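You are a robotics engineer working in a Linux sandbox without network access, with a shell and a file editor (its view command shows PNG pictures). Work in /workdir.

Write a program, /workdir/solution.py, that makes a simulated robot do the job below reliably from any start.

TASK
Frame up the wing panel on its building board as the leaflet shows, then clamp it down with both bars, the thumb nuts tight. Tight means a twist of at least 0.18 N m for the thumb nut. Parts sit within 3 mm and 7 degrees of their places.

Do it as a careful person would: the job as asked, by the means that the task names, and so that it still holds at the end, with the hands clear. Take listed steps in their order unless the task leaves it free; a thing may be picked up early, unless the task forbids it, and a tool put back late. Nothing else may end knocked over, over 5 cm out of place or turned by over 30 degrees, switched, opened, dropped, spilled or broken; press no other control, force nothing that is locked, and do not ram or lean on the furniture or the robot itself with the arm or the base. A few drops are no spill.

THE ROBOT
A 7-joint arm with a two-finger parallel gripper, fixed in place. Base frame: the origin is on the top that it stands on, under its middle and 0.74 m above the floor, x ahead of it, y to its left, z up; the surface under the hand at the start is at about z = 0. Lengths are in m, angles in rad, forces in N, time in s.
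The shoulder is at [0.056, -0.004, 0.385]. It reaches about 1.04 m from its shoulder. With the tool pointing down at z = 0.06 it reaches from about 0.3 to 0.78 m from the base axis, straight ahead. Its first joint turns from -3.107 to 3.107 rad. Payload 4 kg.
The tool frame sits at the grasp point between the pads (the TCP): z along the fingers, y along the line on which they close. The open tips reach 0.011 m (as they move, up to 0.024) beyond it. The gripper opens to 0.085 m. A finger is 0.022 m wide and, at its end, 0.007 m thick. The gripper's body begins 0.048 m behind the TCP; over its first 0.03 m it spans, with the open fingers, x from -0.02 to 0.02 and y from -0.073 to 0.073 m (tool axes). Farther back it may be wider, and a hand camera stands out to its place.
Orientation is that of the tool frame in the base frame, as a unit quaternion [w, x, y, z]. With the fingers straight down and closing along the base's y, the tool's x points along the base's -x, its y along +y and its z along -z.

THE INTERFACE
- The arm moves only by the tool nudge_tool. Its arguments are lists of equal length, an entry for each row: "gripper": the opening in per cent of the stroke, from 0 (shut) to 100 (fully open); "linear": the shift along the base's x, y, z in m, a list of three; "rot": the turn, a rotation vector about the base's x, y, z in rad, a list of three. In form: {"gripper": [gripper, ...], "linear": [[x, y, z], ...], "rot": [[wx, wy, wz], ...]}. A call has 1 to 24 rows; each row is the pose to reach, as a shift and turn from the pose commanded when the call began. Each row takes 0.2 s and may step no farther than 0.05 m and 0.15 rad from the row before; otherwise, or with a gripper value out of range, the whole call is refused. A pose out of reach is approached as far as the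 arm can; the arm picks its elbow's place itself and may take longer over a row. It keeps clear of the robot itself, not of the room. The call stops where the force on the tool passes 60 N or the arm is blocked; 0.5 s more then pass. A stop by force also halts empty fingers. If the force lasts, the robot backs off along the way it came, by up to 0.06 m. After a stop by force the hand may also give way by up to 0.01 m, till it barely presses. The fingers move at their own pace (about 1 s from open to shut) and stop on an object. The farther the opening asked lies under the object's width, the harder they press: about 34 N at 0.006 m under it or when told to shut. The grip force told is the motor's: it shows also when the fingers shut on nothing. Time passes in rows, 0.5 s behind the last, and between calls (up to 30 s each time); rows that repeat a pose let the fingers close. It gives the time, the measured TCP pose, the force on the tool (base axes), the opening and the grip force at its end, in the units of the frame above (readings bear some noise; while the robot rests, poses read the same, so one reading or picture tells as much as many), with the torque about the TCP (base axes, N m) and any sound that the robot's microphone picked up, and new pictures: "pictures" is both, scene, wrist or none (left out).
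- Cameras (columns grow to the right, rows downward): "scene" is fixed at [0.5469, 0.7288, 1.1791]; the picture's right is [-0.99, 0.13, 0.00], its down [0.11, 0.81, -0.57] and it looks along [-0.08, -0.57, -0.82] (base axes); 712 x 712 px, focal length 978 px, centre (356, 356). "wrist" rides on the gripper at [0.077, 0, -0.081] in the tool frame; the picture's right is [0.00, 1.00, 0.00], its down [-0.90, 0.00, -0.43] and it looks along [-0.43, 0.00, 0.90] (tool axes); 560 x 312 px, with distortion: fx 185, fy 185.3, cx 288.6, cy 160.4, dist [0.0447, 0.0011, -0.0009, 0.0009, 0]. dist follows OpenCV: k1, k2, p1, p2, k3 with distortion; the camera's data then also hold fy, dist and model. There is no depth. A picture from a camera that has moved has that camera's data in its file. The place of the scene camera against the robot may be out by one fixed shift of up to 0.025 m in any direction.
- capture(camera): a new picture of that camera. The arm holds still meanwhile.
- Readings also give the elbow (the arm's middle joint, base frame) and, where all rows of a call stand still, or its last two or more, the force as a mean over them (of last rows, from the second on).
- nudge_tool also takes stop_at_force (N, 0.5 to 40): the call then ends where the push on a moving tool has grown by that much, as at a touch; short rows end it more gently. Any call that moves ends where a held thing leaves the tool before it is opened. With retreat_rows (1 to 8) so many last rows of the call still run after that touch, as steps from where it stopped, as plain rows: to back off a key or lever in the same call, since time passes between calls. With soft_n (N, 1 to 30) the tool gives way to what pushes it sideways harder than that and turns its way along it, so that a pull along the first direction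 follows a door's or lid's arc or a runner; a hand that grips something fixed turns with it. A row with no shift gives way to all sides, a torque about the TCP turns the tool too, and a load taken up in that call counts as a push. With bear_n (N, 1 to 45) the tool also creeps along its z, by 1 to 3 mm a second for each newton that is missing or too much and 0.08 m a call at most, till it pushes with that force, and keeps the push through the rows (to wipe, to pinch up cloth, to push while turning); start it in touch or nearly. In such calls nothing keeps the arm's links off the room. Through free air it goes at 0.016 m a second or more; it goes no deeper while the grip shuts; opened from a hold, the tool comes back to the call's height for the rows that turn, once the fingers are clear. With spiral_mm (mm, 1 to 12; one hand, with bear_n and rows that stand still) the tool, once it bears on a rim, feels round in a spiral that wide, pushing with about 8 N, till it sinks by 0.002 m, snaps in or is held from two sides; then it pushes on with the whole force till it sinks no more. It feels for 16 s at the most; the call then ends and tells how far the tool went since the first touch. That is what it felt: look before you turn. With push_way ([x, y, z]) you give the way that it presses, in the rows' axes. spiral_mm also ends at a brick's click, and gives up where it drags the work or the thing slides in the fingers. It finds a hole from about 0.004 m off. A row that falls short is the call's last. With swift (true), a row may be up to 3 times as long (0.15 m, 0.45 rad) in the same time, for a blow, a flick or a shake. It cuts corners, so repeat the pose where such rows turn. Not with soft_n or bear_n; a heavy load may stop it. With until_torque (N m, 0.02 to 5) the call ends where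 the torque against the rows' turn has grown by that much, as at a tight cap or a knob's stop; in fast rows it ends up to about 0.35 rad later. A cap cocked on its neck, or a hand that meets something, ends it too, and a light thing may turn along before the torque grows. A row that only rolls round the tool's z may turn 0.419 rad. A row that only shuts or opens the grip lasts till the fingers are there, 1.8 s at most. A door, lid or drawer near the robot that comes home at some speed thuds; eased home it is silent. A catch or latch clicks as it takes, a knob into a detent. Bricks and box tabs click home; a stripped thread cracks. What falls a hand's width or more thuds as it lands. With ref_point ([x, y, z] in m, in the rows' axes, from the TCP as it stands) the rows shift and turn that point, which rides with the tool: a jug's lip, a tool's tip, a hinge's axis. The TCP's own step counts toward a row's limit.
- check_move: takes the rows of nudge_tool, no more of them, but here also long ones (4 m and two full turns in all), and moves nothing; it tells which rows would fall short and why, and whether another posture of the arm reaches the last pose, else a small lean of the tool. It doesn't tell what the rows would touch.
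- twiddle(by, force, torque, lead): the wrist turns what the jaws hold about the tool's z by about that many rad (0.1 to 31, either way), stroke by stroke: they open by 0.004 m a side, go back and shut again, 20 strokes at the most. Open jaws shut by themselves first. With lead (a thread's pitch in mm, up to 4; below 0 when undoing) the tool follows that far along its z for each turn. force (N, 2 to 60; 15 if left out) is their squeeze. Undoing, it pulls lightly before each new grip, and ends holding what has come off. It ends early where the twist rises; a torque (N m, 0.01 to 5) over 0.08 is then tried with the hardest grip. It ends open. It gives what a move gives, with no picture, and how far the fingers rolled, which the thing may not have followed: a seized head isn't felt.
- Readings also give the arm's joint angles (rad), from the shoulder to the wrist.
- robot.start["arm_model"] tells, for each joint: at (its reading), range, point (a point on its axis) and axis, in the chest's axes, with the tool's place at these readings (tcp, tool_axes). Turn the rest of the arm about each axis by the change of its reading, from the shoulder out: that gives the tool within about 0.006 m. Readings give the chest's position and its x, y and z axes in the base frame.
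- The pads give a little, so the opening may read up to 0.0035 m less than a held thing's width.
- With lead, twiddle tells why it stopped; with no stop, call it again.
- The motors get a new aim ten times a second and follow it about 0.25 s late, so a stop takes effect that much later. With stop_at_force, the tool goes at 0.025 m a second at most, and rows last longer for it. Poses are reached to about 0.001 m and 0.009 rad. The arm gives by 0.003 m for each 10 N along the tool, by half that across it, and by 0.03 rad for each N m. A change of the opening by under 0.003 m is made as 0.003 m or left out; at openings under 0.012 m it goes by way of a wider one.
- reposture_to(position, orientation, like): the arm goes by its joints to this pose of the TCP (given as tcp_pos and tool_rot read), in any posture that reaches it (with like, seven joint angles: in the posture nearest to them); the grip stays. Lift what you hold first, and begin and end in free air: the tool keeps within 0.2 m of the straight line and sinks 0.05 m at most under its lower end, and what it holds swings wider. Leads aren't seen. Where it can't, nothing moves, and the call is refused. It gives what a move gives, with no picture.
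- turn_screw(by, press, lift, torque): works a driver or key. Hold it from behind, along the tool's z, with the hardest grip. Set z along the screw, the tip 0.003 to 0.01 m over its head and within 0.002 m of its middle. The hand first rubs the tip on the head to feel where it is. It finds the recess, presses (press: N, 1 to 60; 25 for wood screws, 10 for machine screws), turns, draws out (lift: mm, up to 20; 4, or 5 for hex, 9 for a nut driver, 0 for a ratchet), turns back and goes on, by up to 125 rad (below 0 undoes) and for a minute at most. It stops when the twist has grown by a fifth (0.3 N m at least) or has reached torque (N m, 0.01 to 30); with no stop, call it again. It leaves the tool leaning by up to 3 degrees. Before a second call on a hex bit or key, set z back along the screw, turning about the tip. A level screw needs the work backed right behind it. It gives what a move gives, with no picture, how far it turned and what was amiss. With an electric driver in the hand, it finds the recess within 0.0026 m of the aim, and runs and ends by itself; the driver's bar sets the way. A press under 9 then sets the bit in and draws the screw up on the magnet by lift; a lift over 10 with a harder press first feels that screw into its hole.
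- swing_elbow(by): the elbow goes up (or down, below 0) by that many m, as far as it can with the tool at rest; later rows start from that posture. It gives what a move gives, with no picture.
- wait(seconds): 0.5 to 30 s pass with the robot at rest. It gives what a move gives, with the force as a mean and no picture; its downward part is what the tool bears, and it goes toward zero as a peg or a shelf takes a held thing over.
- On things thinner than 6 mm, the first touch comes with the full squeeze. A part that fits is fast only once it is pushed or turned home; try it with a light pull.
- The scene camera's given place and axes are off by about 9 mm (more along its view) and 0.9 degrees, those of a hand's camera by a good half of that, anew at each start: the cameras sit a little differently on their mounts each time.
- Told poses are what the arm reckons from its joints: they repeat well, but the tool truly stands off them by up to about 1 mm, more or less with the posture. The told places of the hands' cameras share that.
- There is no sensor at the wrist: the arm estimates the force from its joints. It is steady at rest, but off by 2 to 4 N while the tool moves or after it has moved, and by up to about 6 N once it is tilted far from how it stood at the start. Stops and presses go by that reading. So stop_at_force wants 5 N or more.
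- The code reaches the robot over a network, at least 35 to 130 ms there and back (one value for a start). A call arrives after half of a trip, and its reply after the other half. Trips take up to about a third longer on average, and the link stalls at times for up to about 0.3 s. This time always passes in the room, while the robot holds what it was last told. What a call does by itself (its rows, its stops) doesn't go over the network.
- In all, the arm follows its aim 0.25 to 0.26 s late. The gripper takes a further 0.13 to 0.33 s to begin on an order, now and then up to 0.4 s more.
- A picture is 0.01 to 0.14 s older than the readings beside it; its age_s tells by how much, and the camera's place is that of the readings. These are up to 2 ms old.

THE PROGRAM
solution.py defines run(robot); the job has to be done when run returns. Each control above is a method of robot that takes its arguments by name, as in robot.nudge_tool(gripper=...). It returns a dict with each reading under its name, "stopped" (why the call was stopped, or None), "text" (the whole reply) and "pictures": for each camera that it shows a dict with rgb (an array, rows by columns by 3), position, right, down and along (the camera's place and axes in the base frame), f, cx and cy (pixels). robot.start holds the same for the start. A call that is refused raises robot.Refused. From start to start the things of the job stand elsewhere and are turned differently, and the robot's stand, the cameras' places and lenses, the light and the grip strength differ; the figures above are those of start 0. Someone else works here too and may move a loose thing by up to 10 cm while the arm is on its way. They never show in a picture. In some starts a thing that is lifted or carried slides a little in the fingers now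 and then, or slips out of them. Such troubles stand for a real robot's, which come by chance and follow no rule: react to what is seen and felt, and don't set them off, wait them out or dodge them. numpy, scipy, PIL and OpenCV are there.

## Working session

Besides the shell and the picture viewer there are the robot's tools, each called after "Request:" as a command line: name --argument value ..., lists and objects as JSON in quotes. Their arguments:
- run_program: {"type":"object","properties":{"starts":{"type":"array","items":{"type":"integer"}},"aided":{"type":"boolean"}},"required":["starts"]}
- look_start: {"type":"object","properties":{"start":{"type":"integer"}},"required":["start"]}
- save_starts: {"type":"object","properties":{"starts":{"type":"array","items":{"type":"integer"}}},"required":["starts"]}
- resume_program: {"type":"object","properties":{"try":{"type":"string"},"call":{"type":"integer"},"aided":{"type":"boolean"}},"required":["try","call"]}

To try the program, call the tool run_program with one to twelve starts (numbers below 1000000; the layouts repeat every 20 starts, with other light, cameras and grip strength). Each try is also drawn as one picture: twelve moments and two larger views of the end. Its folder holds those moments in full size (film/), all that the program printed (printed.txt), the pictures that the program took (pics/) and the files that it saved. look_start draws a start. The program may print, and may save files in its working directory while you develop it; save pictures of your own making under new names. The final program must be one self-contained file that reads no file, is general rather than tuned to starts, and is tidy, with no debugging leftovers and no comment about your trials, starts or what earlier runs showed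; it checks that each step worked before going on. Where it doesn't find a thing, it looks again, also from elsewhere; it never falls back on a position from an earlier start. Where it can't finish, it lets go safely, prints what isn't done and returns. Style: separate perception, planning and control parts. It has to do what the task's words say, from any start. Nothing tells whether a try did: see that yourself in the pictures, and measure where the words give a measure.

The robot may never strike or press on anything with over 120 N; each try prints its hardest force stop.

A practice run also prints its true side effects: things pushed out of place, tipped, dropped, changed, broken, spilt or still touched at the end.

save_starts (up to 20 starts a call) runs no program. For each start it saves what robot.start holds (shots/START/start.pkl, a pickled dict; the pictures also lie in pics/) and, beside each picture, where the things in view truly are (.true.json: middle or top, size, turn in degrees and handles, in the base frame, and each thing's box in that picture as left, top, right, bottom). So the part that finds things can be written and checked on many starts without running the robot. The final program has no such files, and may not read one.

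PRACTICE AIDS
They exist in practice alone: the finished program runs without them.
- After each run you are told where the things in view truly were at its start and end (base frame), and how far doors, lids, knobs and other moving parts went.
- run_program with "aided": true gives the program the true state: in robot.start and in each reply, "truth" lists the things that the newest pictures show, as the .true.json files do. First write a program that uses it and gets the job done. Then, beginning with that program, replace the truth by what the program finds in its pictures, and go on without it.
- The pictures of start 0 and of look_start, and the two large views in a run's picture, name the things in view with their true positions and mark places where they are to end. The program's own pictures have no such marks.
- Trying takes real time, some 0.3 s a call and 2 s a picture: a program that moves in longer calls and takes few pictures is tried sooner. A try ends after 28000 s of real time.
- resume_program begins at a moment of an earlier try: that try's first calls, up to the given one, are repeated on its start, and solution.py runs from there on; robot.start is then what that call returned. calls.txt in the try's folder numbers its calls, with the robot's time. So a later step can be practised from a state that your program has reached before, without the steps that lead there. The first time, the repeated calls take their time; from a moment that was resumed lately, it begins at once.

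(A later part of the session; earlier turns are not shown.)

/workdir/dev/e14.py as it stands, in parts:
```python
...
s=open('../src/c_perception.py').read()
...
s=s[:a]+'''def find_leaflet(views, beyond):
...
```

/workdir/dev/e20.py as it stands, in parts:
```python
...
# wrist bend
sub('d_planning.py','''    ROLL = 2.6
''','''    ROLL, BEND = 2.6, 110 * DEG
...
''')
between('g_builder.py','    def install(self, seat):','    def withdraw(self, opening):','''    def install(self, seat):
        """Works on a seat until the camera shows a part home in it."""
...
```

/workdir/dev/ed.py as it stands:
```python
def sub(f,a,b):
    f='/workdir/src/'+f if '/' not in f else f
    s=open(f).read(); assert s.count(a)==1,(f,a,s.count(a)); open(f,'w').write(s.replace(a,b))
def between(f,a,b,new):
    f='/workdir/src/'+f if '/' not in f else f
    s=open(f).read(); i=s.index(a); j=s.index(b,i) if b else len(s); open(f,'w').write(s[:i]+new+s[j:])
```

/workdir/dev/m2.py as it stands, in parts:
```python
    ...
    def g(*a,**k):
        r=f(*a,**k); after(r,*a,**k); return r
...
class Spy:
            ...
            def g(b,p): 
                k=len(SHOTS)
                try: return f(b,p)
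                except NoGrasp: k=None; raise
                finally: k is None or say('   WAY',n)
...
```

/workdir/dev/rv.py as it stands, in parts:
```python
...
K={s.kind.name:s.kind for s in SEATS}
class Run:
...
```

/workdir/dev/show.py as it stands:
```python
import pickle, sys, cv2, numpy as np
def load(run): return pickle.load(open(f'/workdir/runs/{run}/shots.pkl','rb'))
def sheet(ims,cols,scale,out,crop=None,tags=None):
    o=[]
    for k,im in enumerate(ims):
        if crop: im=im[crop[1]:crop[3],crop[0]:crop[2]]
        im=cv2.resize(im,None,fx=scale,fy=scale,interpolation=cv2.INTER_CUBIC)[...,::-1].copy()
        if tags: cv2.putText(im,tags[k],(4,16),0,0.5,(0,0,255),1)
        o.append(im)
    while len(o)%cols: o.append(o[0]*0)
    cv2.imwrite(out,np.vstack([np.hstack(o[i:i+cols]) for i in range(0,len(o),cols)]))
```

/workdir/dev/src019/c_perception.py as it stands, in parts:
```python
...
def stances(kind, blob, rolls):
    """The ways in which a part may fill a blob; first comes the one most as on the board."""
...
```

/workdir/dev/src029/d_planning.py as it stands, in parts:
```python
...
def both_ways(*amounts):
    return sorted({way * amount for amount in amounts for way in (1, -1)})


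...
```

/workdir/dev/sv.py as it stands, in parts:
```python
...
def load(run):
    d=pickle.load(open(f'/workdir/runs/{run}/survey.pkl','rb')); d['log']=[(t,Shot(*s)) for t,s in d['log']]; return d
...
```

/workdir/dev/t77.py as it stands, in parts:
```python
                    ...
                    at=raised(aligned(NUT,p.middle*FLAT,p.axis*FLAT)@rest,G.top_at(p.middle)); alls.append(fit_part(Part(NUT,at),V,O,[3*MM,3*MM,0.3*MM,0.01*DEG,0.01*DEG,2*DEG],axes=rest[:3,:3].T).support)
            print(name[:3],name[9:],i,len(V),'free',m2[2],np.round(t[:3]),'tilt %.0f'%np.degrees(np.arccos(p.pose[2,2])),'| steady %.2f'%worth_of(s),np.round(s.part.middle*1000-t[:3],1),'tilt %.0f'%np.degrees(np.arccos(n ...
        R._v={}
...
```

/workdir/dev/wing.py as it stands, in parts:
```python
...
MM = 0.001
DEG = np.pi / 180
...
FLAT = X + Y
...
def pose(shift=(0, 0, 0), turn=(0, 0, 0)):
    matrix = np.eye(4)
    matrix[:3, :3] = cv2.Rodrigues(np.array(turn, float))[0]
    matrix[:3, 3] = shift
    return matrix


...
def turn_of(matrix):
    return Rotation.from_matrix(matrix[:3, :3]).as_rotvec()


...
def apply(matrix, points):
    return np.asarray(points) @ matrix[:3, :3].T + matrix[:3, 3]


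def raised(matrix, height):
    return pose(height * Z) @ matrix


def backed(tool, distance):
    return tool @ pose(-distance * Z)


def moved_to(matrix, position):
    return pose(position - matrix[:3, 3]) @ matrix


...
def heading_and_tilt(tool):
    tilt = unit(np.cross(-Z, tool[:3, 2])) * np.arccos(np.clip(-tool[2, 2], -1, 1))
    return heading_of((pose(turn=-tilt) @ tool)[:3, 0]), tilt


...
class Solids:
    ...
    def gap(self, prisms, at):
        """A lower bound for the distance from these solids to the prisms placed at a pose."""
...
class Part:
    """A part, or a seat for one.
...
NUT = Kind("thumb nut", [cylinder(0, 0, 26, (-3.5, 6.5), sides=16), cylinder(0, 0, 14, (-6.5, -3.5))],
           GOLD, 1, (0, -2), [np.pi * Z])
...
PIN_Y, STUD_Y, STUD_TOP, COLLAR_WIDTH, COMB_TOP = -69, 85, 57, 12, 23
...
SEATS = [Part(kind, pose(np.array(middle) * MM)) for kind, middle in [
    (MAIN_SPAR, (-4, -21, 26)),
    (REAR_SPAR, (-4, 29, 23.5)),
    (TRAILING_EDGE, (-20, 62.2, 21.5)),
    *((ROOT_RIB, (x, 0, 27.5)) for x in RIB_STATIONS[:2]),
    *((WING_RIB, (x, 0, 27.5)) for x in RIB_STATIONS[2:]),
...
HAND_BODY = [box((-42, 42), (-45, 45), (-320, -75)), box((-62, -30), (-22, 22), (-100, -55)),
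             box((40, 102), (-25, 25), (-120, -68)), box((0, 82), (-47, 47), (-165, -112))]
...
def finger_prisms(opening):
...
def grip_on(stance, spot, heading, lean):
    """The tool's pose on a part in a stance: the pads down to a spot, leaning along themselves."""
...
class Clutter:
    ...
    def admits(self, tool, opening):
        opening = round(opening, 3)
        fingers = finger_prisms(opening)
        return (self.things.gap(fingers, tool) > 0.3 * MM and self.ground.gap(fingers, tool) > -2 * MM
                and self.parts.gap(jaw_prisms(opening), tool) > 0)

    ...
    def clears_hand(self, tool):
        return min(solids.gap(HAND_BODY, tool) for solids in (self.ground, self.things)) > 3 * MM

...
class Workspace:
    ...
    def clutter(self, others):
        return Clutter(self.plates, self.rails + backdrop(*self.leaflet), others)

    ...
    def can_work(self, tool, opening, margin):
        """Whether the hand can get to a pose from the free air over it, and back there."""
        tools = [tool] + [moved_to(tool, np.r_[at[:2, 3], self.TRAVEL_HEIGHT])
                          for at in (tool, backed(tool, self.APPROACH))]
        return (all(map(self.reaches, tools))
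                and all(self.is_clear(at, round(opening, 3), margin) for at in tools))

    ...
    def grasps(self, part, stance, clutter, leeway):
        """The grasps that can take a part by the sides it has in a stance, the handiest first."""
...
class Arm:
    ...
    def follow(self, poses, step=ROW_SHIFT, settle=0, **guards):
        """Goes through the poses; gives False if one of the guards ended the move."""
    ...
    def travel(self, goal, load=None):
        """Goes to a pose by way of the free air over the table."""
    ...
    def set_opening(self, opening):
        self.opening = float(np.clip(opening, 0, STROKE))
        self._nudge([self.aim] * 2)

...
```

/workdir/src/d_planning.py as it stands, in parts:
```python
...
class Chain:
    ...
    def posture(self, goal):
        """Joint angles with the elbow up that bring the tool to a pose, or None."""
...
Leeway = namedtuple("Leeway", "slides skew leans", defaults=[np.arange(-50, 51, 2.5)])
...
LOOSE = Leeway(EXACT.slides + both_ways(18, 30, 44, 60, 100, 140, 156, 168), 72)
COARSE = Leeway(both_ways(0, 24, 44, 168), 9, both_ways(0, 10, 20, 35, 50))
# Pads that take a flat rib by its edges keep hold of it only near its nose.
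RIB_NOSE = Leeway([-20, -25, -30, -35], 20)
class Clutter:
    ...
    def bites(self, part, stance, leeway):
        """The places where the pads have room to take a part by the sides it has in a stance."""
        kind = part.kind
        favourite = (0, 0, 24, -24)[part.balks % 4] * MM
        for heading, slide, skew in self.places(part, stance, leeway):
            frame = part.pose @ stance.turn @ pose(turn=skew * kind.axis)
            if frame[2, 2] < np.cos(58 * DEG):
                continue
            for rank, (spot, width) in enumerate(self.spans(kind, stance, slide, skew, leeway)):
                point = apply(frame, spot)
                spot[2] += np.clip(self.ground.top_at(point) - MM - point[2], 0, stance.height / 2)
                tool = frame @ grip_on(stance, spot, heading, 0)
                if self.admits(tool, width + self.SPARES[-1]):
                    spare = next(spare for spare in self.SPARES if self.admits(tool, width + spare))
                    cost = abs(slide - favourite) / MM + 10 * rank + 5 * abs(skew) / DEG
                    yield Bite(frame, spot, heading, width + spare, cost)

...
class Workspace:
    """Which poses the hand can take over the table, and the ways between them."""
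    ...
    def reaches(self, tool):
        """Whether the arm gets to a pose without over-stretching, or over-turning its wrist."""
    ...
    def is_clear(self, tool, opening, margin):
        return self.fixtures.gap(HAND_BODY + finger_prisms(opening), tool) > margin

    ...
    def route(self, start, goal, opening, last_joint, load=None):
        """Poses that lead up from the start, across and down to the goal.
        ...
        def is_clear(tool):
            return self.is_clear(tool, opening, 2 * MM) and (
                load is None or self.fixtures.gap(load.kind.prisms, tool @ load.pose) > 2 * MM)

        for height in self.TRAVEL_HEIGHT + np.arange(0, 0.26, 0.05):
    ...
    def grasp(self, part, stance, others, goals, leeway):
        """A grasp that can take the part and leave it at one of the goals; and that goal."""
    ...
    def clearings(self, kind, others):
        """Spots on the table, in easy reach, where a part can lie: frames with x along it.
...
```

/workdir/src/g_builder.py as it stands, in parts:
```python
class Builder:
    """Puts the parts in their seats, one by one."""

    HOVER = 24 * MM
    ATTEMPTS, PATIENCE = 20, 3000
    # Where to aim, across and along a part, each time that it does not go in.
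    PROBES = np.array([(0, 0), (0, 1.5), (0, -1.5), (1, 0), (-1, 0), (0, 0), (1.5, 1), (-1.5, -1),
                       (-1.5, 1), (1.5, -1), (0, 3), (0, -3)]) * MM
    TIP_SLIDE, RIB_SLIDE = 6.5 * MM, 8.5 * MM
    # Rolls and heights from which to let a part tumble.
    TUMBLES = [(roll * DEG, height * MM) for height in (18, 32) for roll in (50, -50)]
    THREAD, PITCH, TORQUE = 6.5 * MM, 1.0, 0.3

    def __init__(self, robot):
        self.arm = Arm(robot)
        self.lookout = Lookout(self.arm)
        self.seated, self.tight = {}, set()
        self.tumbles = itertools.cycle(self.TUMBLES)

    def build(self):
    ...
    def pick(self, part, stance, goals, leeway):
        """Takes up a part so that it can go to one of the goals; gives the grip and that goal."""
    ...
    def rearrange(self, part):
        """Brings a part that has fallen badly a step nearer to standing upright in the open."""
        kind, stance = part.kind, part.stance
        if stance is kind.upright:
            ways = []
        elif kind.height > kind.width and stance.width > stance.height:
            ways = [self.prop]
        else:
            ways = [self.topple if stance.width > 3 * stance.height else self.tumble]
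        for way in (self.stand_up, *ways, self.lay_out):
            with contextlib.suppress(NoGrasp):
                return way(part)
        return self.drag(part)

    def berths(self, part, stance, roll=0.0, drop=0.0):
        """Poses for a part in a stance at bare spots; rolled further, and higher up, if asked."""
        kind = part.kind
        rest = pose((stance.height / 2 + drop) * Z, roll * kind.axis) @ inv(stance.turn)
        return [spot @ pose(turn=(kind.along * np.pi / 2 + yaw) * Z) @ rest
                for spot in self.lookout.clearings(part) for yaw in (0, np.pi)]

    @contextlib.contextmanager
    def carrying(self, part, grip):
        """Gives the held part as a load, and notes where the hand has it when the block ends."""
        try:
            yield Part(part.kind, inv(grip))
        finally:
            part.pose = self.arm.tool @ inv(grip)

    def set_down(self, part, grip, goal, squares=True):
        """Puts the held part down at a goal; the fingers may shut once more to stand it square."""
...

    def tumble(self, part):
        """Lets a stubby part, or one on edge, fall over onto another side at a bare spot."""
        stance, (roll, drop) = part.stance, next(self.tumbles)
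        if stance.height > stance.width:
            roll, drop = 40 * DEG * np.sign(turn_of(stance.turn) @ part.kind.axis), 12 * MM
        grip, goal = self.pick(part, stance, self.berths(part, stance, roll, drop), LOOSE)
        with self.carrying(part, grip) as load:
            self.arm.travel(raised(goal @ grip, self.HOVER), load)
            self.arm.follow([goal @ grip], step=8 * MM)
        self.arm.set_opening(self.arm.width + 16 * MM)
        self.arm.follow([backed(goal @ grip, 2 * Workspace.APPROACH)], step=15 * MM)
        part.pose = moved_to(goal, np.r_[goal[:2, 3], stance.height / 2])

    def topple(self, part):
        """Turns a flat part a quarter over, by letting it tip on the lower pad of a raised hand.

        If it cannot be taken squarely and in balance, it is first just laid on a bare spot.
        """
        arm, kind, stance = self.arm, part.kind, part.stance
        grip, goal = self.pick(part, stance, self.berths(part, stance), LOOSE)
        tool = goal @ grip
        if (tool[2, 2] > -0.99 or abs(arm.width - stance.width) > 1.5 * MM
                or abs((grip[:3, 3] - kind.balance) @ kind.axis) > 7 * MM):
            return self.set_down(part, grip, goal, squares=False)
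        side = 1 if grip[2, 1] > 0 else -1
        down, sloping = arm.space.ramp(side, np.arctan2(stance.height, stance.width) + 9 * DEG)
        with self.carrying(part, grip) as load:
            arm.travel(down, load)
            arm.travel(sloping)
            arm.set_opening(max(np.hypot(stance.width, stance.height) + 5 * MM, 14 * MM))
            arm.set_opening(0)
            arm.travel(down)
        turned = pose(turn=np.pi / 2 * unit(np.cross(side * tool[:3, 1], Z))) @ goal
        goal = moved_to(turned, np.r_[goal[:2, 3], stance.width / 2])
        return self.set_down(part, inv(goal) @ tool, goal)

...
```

```bash
cd /workdir/dev; cat > e21.py <<'E'
from ed import *
sub('g_builder.py','''    # Rolls and heights from which to let a part tumble.
    TUMBLES = [(roll * DEG, height * MM) for height in (18, 32) for roll in (50, -50)]
''','')
sub('g_builder.py','''        self.tumbles = itertools.cycle(self.TUMBLES)
''','')
sub('g_builder.py','''        else:
            ways = [self.topple if stance.width > 3 * stance.height else self.tumble]
''','''        elif stance.height > stance.width:
            ways = [self.tumble]
        else:
            ways = [self.flip if kind is NUT else self.topple]
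''')
between('g_builder.py','    def tumble(self, part):','    def topple(self, part):','''    def let_fall(self, part, rolls, drop, leeway):
        """Takes a part as it lies, and lets it go over a bare spot, rolled by one of the rolls."""
        arm, stance = self.arm, part.stance
        goals = [goal for roll in rolls for goal in self.berths(part, stance, roll, drop)]
        grip, goal = self.pick(part, stance, goals, leeway)
        with self.carrying(part, grip) as load:
            arm.travel(raised(goal @ grip, self.HOVER), load)
            arm.follow([goal @ grip], step=8 * MM)
        part.pose = moved_to(goal, np.r_[goal[:2, 3], stance.height / 2])
        arm.set_opening(arm.width + 16 * MM)

    def tumble(self, part):
        """Lets a part that stands on edge fall over toward upright."""
        way = np.sign(turn_of(part.stance.turn) @ part.kind.axis)
        self.let_fall(part, [way * 45 * DEG], 12 * MM, LOOSE)
        self.arm.follow([backed(self.arm.tool, 2 * Workspace.APPROACH)], step=15 * MM)

    def flip(self, part):
        """Turns a nut most of the way over: the hand takes it leaning one way, then leans the other."""
        self.let_fall(part, both_ways(116 * DEG), 42 * MM, LEANING)

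''')
sub('d_planning.py','''# Pads that take a flat rib''','''LEANING = Leeway([0], 9, both_ways(35, 37.5, 40))
# Pads that take a flat rib''')
sub('d_planning.py','''            return self.is_clear(tool, opening, 2 * MM) and (
                load is None or self.fixtures.gap(load.kind.prisms, tool @ load.pose) > 2 * MM)
''','''            lowest = min(apply(tool, prism.corners)[:, 2].min() for prism in HAND_BODY)
            return lowest > (STUD_TOP + 8) * MM and self.is_clear(tool, opening, 2 * MM) and (
                load is None or self.fixtures.gap(load.kind.prisms, tool @ load.pose) > 2 * MM)
''')
E
python e21.py; bash build.sh; cat > t82.py <<'E'
from rv import *
import time
for k in [s.kind for s in SEATS]:
    pass
print([(k.name,[(round(s.width*1000),round(s.height*1000)) for s in k.stances[1:3]]) for k in K.values()])
names='023_0 023_1 023_2 023_3 022_5 022_13 019_17 019_18'.split()
for n in names:
    R=Run(n.replace('_','_start')); P=[Part(K[a],p) for a,p in R.state.get('home') or next(x[3] for x in R.S if x[3])]
    for me in [p for p in P if p.kind is NUT]:
      O=[Part(s.kind,s.pose) for s in SEATS[:18]]
      spots=list(itertools.islice(R.space.clearings(NUT,O),4))
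      for pos in (me.middle,)+((spots[0][:3,3]+0.0065*Z,spots[2][:3,3]+0.0065*Z) if me is [p for p in P if p.kind is NUT][0] else ()):
        q=Part(NUT,pose(pos,np.random.uniform(0,6.3)*Z)@pose(turn=np.pi*X)); st=q.stance; t0=time.time()
        goals=[s@pose(turn=(np.pi/2+yaw)*Z)@pose((st.height/2+0.042)*Z,roll*NUT.axis)@inv(st.turn) for roll in both_ways(116*DEG) for s in spots for yaw in (0,np.pi)]
        try: g,goal=R.space.grasp(q,st,O,goals,LEANING)
        except NoGrasp: print(n,pos,'none %.1fs'%(time.time()-t0)); continue
        t=goal@g.grip; j=R.chain.posture(R.cal.board@t); j2=R.chain.posture(R.cal.board@g.pick)
        r=R.space.route(g.pick,raised(t,0.024),0.036,j2[-1] if j2 is not None else 0)
        print(n,pos,'pick tilt %.0f'%np.degrees(norm(heading_and_tilt(g.pick)[1])),t[:3,3],'tilt %.0f'%np.degrees(norm(heading_and_tilt(t)[1])),'padz %.2f'%t[2,1],None if j is None else np.degrees(j).round(),None if j2 is None else np.degrees(j2[5:]).round(),'route z %.2f'%r[-2][2,3],all(R.space.reaches(x) for x in r),'%.1fs'%(time.time()-t0))
E
python t82.py | cut -c1-200
```

```text
[('main spar', [(16, 3), (3, 16)]), ('rear spar', [(11, 3), (3, 11)]), ('trailing edge', [(7, 22), (22, 7)]), ('root rib', [(19, 3), (3, 19)]), ('wing rib', [(19, 3), (3, 19)]), ('leading edge', [(10,
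023_0 [0.34 0.18 0.01] none 3.3s
023_0 [0.44 0.18 0.01] none 3.0s
023_0 [0.47 0.15 0.01] none 3.7s
023_0 [0.28 0.39 0.01] none 0.1s
023_1 [0.25 0.31 0.01] none 0.7s
023_1 [0.44 0.18 0.01] none 3.0s
023_1 [0.47 0.15 0.01] none 3.6s
023_1 [0.26 0.26 0.01] none 2.0s
023_2 [0.41 0.01 0.01] none 2.5s
023_2 [-0.12 -0.17  0.01] none 3.3s
023_2 [-0.12 -0.13  0.01] none 3.0s
023_2 [0.15 0.11 0.01] none 0.2s
023_3 [0.27 0.31 0.01] none 0.9s
023_3 [-0.26 -0.06  0.01] none 3.3s
023_3 [0.44 0.15 0.01] none 3.5s
023_3 [0.45 0.15 0.01] none 3.6s
022_5 [0.41 0.01 0.01] none 2.8s
022_5 [0.16 0.22 0.01] none 2.7s
022_5 [-0.16 -0.13  0.01] none 3.0s
022_5 [0.4  0.19 0.01] none 2.3s
022_13 [0.43 0.03 0.01] none 3.2s
022_13 [-0.3  -0.06  0.01] none 3.5s
022_13 [0.47 0.08 0.01] none 3.4s
022_13 [ 0.37 -0.06  0.01] none 2.7s
019_17 [0.33 0.3  0.01] none 0.6s
019_17 [ 0.05 -0.13  0.01] none 3.2s
019_17 [ 0.05 -0.17  0.01] none 3.2s
019_17 [ 0.44 -0.01  0.01] none 0.9s
019_18 [0.46 0.04 0.01] none 3.1s
019_18 [0.44 0.18 0.01] none 3.6s
019_18 [0.47 0.15 0.01] none 3.7s
019_18 [0.26 0.33 0.01] none 0.5s
```

```bash
cd /workdir/dev; cat > t83.py <<'E'
from rv import *
R=Run('023_start0'); O=[Part(s.kind,s.pose) for s in SEATS[:18]]; C=R.space.clutter(O)
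spots=list(itertools.islice(R.space.clearings(NUT,O),4))
q=Part(NUT,pose(spots[0][:3,3]+0.0065*Z,0.3*Z)@pose(turn=np.pi*X)); st=q.stance
print(st)
for lean in np.arange(-60,61,5):
    g=grip_on(st,np.array([0,0,-0.0075]),0,lean*DEG); t=q.pose@st.turn@g
    print(lean,t[:3,3]*1000-q.middle*1000*FLAT,'lows',[round(apply(t,p.corners)[:,2].min()*1000) for p in HAND_BODY],'fing %.1f'%(min(apply(t,p.corners)[:,2].min() for p in finger_prisms(0.036))*1000),C.admits(t,0.037),C.clears_hand(t))
for lean in (-35,35):
  g=st.turn@grip_on(st,np.array([0,0,-0.0075]),0,lean*DEG)
  for roll in (-116,116):
    t=pose((0,0,0.0485),roll*DEG*Y)@inv(st.turn)@g
    print(lean,roll,t[:3,3]*1000,np.degrees(heading_and_tilt(t)[1]),[round(apply(t,p.corners)[:,2].min()*1000) for p in HAND_BODY])
E
python t83.py
```

```text
Stance(turn=array([[-1.,  0.,  0.,  0.],
       [ 0.,  1.,  0.,  0.],
       [-0.,  0., -1.,  0.],
       [ 0.,  0.,  0.,  1.]]), width=np.float64(0.025500417290483992), height=np.float64(0.013000000000000001), hold=array([ 0.  ,  0.  , -0.01]))
-60 [-6.61 -2.04 20.36] lows [21, 74, -34, 5] fing -0.5 True False
-55 [-7.63 -2.36 21.59] lows [30, 78, -23, 19] fing -0.4 True False
-50 [-8.21 -2.54 22.64] lows [39, 81, -12, 32] fing -0.4 True False
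-45 [-8.56 -2.65 23.52] lows [47, 84, -1, 45] fing -0.3 True False
-40 [-8.84 -2.74 24.2 ] lows [55, 86, 11, 57] fing -0.3 True True
-35 [-8.29 -2.56 24.7 ] lows [62, 87, 22, 69] fing -0.2 True True
-30 [-7.45 -2.3  25.  ] lows [69, 88, 33, 81] fing -0.2 True True
-25 [-6.44 -1.99 25.1 ] lows [75, 88, 44, 92] fing -0.1 True True
-20 [-5.3  -1.64 25.01] lows [81, 87, 54, 102] fing -0.1 True True
-15 [-4.06 -1.26 24.71] lows [86, 86, 64, 112] fing -0.1 True True
-10 [-2.75 -0.85 24.22] lows [91, 84, 73, 120] fing -0.0 True True
-5 [-1.39 -0.43 23.54] lows [95, 81, 82, 128] fing -0.0 True True
0 [ 0.    0.   22.67] lows [98, 78, 91, 135] fing -0.0 True True
5 [ 1.39  0.43 23.54] lows [95, 73, 95, 135] fing -0.0 True True
10 [ 2.75  0.85 24.22] lows [91, 68, 98, 135] fing -0.0 True True
15 [ 4.06  1.26 24.71] lows [86, 62, 101, 133] fing -0.1 True True
20 [ 5.3   1.64 25.01] lows [81, 55, 103, 130] fing -0.1 True True
25 [ 6.44  1.99 25.1 ] lows [75, 49, 104, 127] fing -0.1 True True
30 [ 7.45  2.3  25.  ] lows [69, 42, 104, 122] fing -0.2 True True
35 [ 8.29  2.56 24.7 ] lows [62, 34, 103, 116] fing -0.2 True True
40 [ 8.84  2.74 24.2 ] lows [55, 26, 102, 110] fing -0.3 True True
45 [ 8.56  2.65 23.52] lows [47, 19, 100, 103] fing -0.3 True True
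50 [ 8.21  2.54 22.64] lows [39, 11, 97, 95] fing -0.4 True True
55 [ 7.63  2.36 21.59] lows [30, 2, 93, 86] fing -0.4 True False
60 [ 6.61  2.04 20.36] lows [21, -6, 89, 76] fing -0.5 True False
-35 -116 [-20.16   0.    48.32] [ -0. -81.   0.] [19, -4, 98, 66]
-35 116 [12.55  0.   32.72] [ -0. 151.   0.] [-268, -40, -122, -151]
35 -116 [-12.55   0.    32.72] [  -0. -151.    0.] [-268, -85, -53, -112]
35 116 [20.16  0.   48.32] [-0. 81.  0.] [19, 87, -42, -15]
```

```bash
cd /workdir/dev; cat > e22.py <<'E'
from ed import *
sub('g_builder.py','''        if stance is kind.upright:
            ways = []
        elif kind.height > kind.width and stance.width > stance.height:
            ways = [self.prop]
        elif stance.height > stance.width:
            ways = [self.tumble]
        else:
            ways = [self.flip if kind is NUT else self.topple]
''','''        if stance is kind.upright:
            ways = []
        elif kind is NUT:
            ways = [self.roll_over]
        elif stance.height > stance.width:
            ways = [self.tumble]
        else:
            ways = [self.prop if kind.height > kind.width else self.topple]
''')
between('g_builder.py','    def let_fall(self, part, rolls, drop, leeway):','    def topple(self, part):','''    def roll_over(self, part):
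        """Turns a nut a quarter toward upright, by taking its rim at a lean and leaning the other way."""
        stance = part.stance
        if stance.width > stance.height:
            goals = self.berths(part, NUT.stances[1]) + self.berths(part, NUT.stances[3])
        else:
            goals = self.berths(part, NUT.upright)
            stance = stance._replace(turn=stance.turn @ pose(turn=np.pi / 2 * Z), width=stance.height)
        self.set_down(part, *self.pick(part, stance, goals, LEANING), squares=False)

    def tumble(self, part):
        """Lets a part that stands on edge fall over toward upright, at a bare spot."""
        arm, stance = self.arm, part.stance
        roll = 40 * DEG * np.sign(turn_of(stance.turn) @ part.kind.axis)
        grip, goal = self.pick(part, stance, self.berths(part, stance, roll, 12 * MM), LOOSE)
        with self.carrying(part, grip) as load:
            arm.travel(raised(goal @ grip, self.HOVER), load)
            arm.follow([goal @ grip], step=8 * MM)
        part.pose = moved_to(goal, np.r_[goal[:2, 3], stance.height / 2])
        arm.set_opening(arm.width + 16 * MM)
        arm.follow([backed(goal @ grip, 2 * Workspace.APPROACH)], step=15 * MM)

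''')
sub('d_planning.py','''LEANING = Leeway([0], 9, both_ways(35, 37.5, 40))''','''LEANING = Leeway([0], 9, both_ways(40, 50))''')
E
python e22.py; bash build.sh; cat > t82.py <<'E'
from rv import *
import time
names='023_0 023_1 023_2 023_3 022_5 022_13 019_17 019_18'.split()
for n in names:
    R=Run(n.replace('_','_start')); P=[Part(K[a],p) for a,p in R.state.get('home') or next(x[3] for x in R.S if x[3])]
    O=[Part(s.kind,s.pose) for s in SEATS[:18]]
    spots=list(itertools.islice(R.space.clearings(NUT,O),4))
    def berths(st): return [s@pose(turn=(np.pi/2+yaw)*Z)@pose(st.height/2*Z)@inv(st.turn) for s in spots for yaw in (0,np.pi)]
    for pos in [p.middle for p in P if p.kind is NUT]+[spots[0][:3,3]+0.0065*Z]:
        q=Part(NUT,pose(pos,np.random.uniform(0,6.3)*Z)@pose(turn=np.pi*X)); print(n,pos,end=' ')
        for k in range(2):
            st=q.stance; t0=time.time()
            if st.width>st.height: goals=berths(NUT.stances[1])+berths(NUT.stances[3])
            else: goals=berths(NUT.upright); st=st._replace(turn=st.turn @ pose(turn=np.pi / 2 * Z), width=st.height)
            try: g,goal=R.space.grasp(q,st,O,goals,LEANING)
            except NoGrasp: print('none %.1fs'%(time.time()-t0),end=''); break
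            t=goal@g.grip; j=R.chain.posture(R.cal.board@t); j2=R.chain.posture(R.cal.board@g.pick)
            r=R.space.route(g.pick,raised(t,0.024),0.036,j2[-1] if j2 is not None else 0)
            print('| %.0f->%.0f'%(np.degrees(norm(heading_and_tilt(g.pick)[1])),np.degrees(norm(heading_and_tilt(t)[1]))),(g.grip[:3,3]*1000).round(),'padz %.2f'%t[2,1],None if j2 is None else np.degrees(j2[5]).round(),None if j is None else np.degrees(j[5]).round(),'z %.2f'%r[-2][2,3],all(R.space.reaches(x) for x in r),'%.1fs'%(time.time()-t0),end=' ')
            q=Part(NUT,goal)
        print()
E
python t82.py | cut -c1-220
```

```text
023_0 [0.34 0.18 0.01] none 1.9s
023_0 [0.28 0.39 0.01] none 0.1s
023_0 [0.44 0.18 0.01] none 2.2s
023_1 [0.25 0.31 0.01] none 0.8s
023_1 [0.26 0.26 0.01] none 1.3s
023_1 [0.44 0.18 0.01] none 2.0s
023_2 [0.41 0.01 0.01] none 1.7s
023_2 [0.15 0.11 0.01] none 0.2s
023_2 [-0.12 -0.17  0.01] none 2.1s
023_3 [0.27 0.31 0.01] none 0.6s
023_3 [0.45 0.15 0.01] none 2.2s
023_3 [-0.26 -0.06  0.01] none 2.3s
022_5 [0.41 0.01 0.01] none 2.0s
022_5 [0.4  0.19 0.01] none 2.0s
022_5 [0.16 0.22 0.01] none 1.8s
022_13 [0.43 0.03 0.01] none 2.2s
022_13 [ 0.37 -0.06  0.01] none 2.0s
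022_13 [-0.3  -0.06  0.01] none 2.5s
019_17 [0.33 0.3  0.01] none 0.6s
019_17 [ 0.44 -0.01  0.01] none 0.8s
019_17 [ 0.05 -0.13  0.01] none 2.1s
019_18 [0.46 0.04 0.01] none 2.3s
019_18 [0.26 0.33 0.01] none 0.5s
019_18 [0.44 0.18 0.01] none 2.2s
```

```bash
cd /workdir/dev; cat > t83.py <<'E'
from rv import *
R=Run('023_start0'); O=[Part(s.kind,s.pose) for s in SEATS[:18]]; C=R.space.clutter(O)
spots=list(itertools.islice(R.space.clearings(NUT,O),4))
q=Part(NUT,pose(spots[0][:3,3]+0.0065*Z,0.3*Z)@pose(turn=np.pi*X)); st=q.stance
def berths(st): return [s@pose(turn=(np.pi/2+yaw)*Z)@pose(st.height/2*Z)@inv(st.turn) for s in spots[:1] for yaw in (0,np.pi)]
n=0
for g in R.space.grasps(q,st,C,LEANING):
    for goal in berths(NUT.stances[1])+berths(NUT.stances[3]):
        t=goal@g.grip; tl=np.degrees(norm(heading_and_tilt(t)[1]))
        if tl<52 and n<25: n+=1; print(g.bite.cost,np.degrees(g.bite.heading).round(),t[:3,3]*1000-goal[:3,3]*FLAT*1000,'tilt %.0f'%tl,'fing %.1f'%(min(apply(t,p.corners)[:,2].min() for p in finger_prisms(0.03))*1000),R.space.can_work(t,0.03,0.003),C.admits(t,0.03),C.clears_hand(t))
E
python t83.py
```

```text
0.0 195.0 [-10.42 -14.51  21.69] tilt 52 fing -6.6 False False True
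0.0 195.0 [10.42 14.51 21.69] tilt 52 fing -6.6 False False False
0.0 195.0 [10.42 14.51 21.69] tilt 52 fing -6.6 False False False
0.0 195.0 [-10.42 -14.51  21.69] tilt 52 fing -6.6 False False False
0.0 180.0 [ -8.31 -15.63  22.01] tilt 50 fing -1.4 False True True
0.0 180.0 [ 8.31 15.63 22.01] tilt 50 fing -1.4 False True False
0.0 180.0 [ 8.31 15.63 22.01] tilt 50 fing -1.4 False True False
0.0 180.0 [ -8.31 -15.63  22.01] tilt 50 fing -1.4 False True False
0.0 165.0 [ -6.19 -16.76  21.69] tilt 52 fing -6.6 False False True
0.0 165.0 [ 6.19 16.76 21.69] tilt 52 fing -6.6 False False False
0.0 165.0 [ 6.19 16.76 21.69] tilt 52 fing -6.6 False False False
0.0 165.0 [ -6.19 -16.76  21.69] tilt 52 fing -6.6 False False False
0.0 165.0 [ 6.19 16.76 21.69] tilt 52 fing -6.6 False False False
0.0 165.0 [ -6.19 -16.76  21.69] tilt 52 fing -6.6 False False True
0.0 165.0 [ -6.19 -16.76  21.69] tilt 52 fing -6.6 False False False
0.0 165.0 [ 6.19 16.76 21.69] tilt 52 fing -6.6 False False False
0.0 180.0 [ 8.31 15.63 22.01] tilt 50 fing -1.4 False True False
0.0 180.0 [ -8.31 -15.63  22.01] tilt 50 fing -1.4 False True True
0.0 195.0 [10.42 14.51 21.69] tilt 52 fing -6.6 False False False
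0.0 195.0 [-10.42 -14.51  21.69] tilt 52 fing -6.6 False False True
0.0 195.0 [ 9.54 13.21 21.05] tilt 42 fing -8.7 False False False
0.0 195.0 [ -9.54 -13.21  21.05] tilt 42 fing -8.7 False False False
10.0 195.0 [-12.28 -18.43  20.95] tilt 52 fing -7.4 False False True
10.0 195.0 [12.28 18.43 20.95] tilt 52 fing -7.4 False False False
10.0 195.0 [12.28 18.43 20.95] tilt 52 fing -7.4 False False False
```

```bash
cd /workdir/dev; python - <<'E'
from ed import *
sub('g_builder.py','''        return [spot @ pose(turn=(kind.along * np.pi / 2 + yaw) * Z) @ rest
                for spot in self.lookout.clearings(part) for yaw in (0, np.pi)]
''','''        yaws = np.arange(0, 360, 90 if kind is NUT else 180) + 90 * kind.along
        return [spot @ pose(turn=yaw * DEG * Z) @ rest
                for spot in self.lookout.clearings(part) for yaw in yaws]
''')
sub('./t82.py','for yaw in (0,np.pi)]','for yaw in np.arange(4)*np.pi/2]')
E
bash build.sh; python t82.py | cut -c1-220
```

```text
023_0 [0.34 0.18 0.01] none 4.9s
023_0 [0.28 0.39 0.01] none 0.1s
023_0 [0.44 0.18 0.01] | 40->50 [  9.  -0. -18.] padz -0.00 8.0 49.0 z 0.10 True 0.4s none 0.4s
023_1 [0.25 0.31 0.01] none 1.3s
023_1 [0.26 0.26 0.01] none 3.0s
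023_1 [0.44 0.18 0.01] | 40->50 [ -9.   0. -18.] padz -0.00 67.0 49.0 z 0.10 True 0.2s none 0.4s
023_2 [0.41 0.01 0.01] | 40->50 [ -9.   0. -18.] padz -0.00 12.0 49.0 z 0.10 False 0.4s none 0.2s
023_2 [0.15 0.11 0.01] none 0.2s
023_2 [-0.12 -0.17  0.01] | 40->50 [  9.  -0. -18.] padz -0.00 -3.0 49.0 z 0.10 True 0.5s none 0.2s
023_3 [0.27 0.31 0.01] none 1.6s
023_3 [0.45 0.15 0.01] | 40->50 [  9.  -0. -18.] padz -0.00 -4.0 49.0 z 0.10 False 0.6s none 0.3s
023_3 [-0.26 -0.06  0.01] | 40->50 [ -9.   0. -18.] padz -0.00 2.0 49.0 z 0.10 True 0.5s none 0.2s
022_5 [0.41 0.01 0.01] | 40->50 [  9.  -0. -18.] padz -0.00 54.0 49.0 z 0.10 True 0.2s none 0.6s
022_5 [0.4  0.19 0.01] | 40->50 [  9.  -0. -18.] padz -0.00 44.0 49.0 z 0.10 True 0.3s none 0.6s
022_5 [0.16 0.22 0.01] none 3.9s
022_13 [0.43 0.03 0.01] | 40->50 [  9.  -0. -18.] padz -0.00 72.0 49.0 z 0.10 True 0.2s none 0.5s
022_13 [ 0.37 -0.06  0.01] | 40->50 [  9.  -0. -18.] padz -0.00 None 49.0 z 0.10 True 0.5s none 0.6s
022_13 [-0.3  -0.06  0.01] | 40->50 [ -9.   0. -18.] padz -0.00 6.0 49.0 z 0.10 True 0.4s none 0.5s
019_17 [0.33 0.3  0.01] none 1.2s
019_17 [ 0.44 -0.01  0.01] none 1.6s
019_17 [ 0.05 -0.13  0.01] | 40->50 [ -9.   0. -18.] padz -0.00 68.0 49.0 z 0.10 True 0.3s none 0.2s
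019_18 [0.46 0.04 0.01] | 40->50 [  9.  -0. -18.] padz -0.00 70.0 49.0 z 0.10 True 0.2s none 0.4s
019_18 [0.26 0.33 0.01] | 40->50 [  9.  -0. -18.] padz -0.00 61.0 49.0 z 0.10 True 0.1s none 0.4s
019_18 [0.44 0.18 0.01] | 40->50 [  9.  -0. -18.] padz -0.00 8.0 49.0 z 0.10 True 0.4s none 0.4s
```

```bash
cd /workdir/dev; cat > e23.py <<'E'
from ed import *
sub('g_builder.py','''        elif kind is NUT:
            ways = [self.roll_over]
        elif stance.height > stance.width:
            ways = [self.tumble]
''','''        elif stance.height > stance.width:
            ways = [self.tumble]
        elif kind is NUT:
            ways = [self.tip_on_edge]
''')
between('g_builder.py','    def roll_over(self, part):','    def tumble(self, part):','''    def tip_on_edge(self, part):
        """Stands an upturned nut on its rim, by taking it at a lean and leaning the other way."""
        goals = self.berths(part, NUT.stances[1]) + self.berths(part, NUT.stances[3])
        self.set_down(part, *self.pick(part, part.stance, goals, LEANING), squares=False)

''')
sub('d_planning.py','''np.cos(58 * DEG):''','''np.cos((100 if kind is NUT else 58) * DEG):''')
sub('./t82.py','''else: goals=berths(NUT.upright); st=st._replace(turn=st.turn @ pose(turn=np.pi / 2 * Z), width=st.height)''','else: goals=berths(NUT.upright); st=NUT.upright')
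sub('./t82.py','goals,LEANING)','goals,LOOSE if k else LEANING)')
E
python e23.py; bash build.sh; python t82.py | cut -c1-220
```

```text
023_0 [0.34 0.18 0.01] | 40->50 [ -9.   0. -18.] padz -0.00 76.0 49.0 z 0.10 True 0.2s | 40->37 [-8.  0. 17.] padz 0.00 41.0 37.0 z 0.10 True 0.2s 
023_0 [0.28 0.39 0.01] none 0.1s
023_0 [0.44 0.18 0.01] | 37->50 [  9.  -0. -18.] padz -0.00 -48.0 49.0 z 0.10 True 1.7s | 40->37 [ 8. -0. 17.] padz 0.00 41.0 37.0 z 0.10 True 0.2s 
023_1 [0.25 0.31 0.01] | 40->50 [ -9.   0. -18.] padz -0.00 34.0 49.0 z 0.10 True 0.2s | 45->32 [-8. -0. 17.] padz 0.00 45.0 78.0 z 0.10 True 0.2s 
023_1 [0.26 0.26 0.01] none 3.0s
023_1 [0.44 0.18 0.01] | 40->50 [ -9.   0. -18.] padz -0.00 -38.0 49.0 z 0.10 True 0.5s | 45->32 [-8. -0. 17.] padz 0.00 45.0 78.0 z 0.10 True 0.2s 
023_2 [0.41 0.01 0.01] | 40->50 [ -9.   0. -18.] padz -0.00 38.0 49.0 z 0.10 True 0.3s none 0.1s
023_2 [0.15 0.11 0.01] none 0.2s
023_2 [-0.12 -0.17  0.01] | 40->50 [  9.  -0. -18.] padz -0.00 -44.0 49.0 z 0.10 True 0.5s none 0.1s
023_3 [0.27 0.31 0.01] none 1.4s
023_3 [0.45 0.15 0.01] | 40->50 [  9.  -0. -18.] padz -0.00 -8.0 49.0 z 0.10 False 0.5s none 0.1s
023_3 [-0.26 -0.06  0.01] | 40->50 [  9.  -0. -18.] padz -0.00 84.0 49.0 z 0.10 True 0.2s none 0.1s
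022_5 [0.41 0.01 0.01] | 40->50 [ -9.   0. -18.] padz -0.00 30.0 49.0 z 0.10 True 0.3s none 0.1s
022_5 [0.4  0.19 0.01] | 40->50 [ -9.   0. -18.] padz -0.00 38.0 49.0 z 0.10 True 0.3s none 0.1s
022_5 [0.16 0.22 0.01] | 37->50 [  9.  -0. -18.] padz -0.00 -16.0 49.0 z 0.10 True 1.4s none 0.1s
022_13 [0.43 0.03 0.01] | 40->50 [ -9.   0. -18.] padz -0.00 68.0 49.0 z 0.10 True 0.3s none 0.1s
022_13 [ 0.37 -0.06  0.01] | 37->50 [  9.  -0. -18.] padz -0.00 44.0 49.0 z 0.10 True 1.0s | 54->30 [ 7.  0. 24.] padz 0.00 53.0 32.0 z 0.10 True 0.2s 
022_13 [-0.3  -0.06  0.01] | 40->50 [ -9.   0. -18.] padz -0.00 9.0 49.0 z 0.10 True 0.5s none 0.1s
019_17 [0.33 0.3  0.01] none 1.0s
019_17 [ 0.44 -0.01  0.01] none 1.8s
019_17 [ 0.05 -0.13  0.01] | 40->50 [ -9.   0. -18.] padz -0.00 -28.0 49.0 z 0.10 True 0.5s none 0.1s
019_18 [0.46 0.04 0.01] | 40->50 [  9.  -0. -18.] padz -0.00 70.0 49.0 z 0.10 True 0.2s | 45->32 [ 8.  0. 17.] padz 0.00 45.0 34.0 z 0.10 True 0.2s 
019_18 [0.26 0.33 0.01] none 0.6s
019_18 [0.44 0.18 0.01] | 40->50 [ -9.   0. -18.] padz -0.00 56.0 49.0 z 0.10 True 0.3s | 45->32 [-8. -0. 17.] padz 0.00 45.0 78.0 z 0.10 True 0.2s 
```

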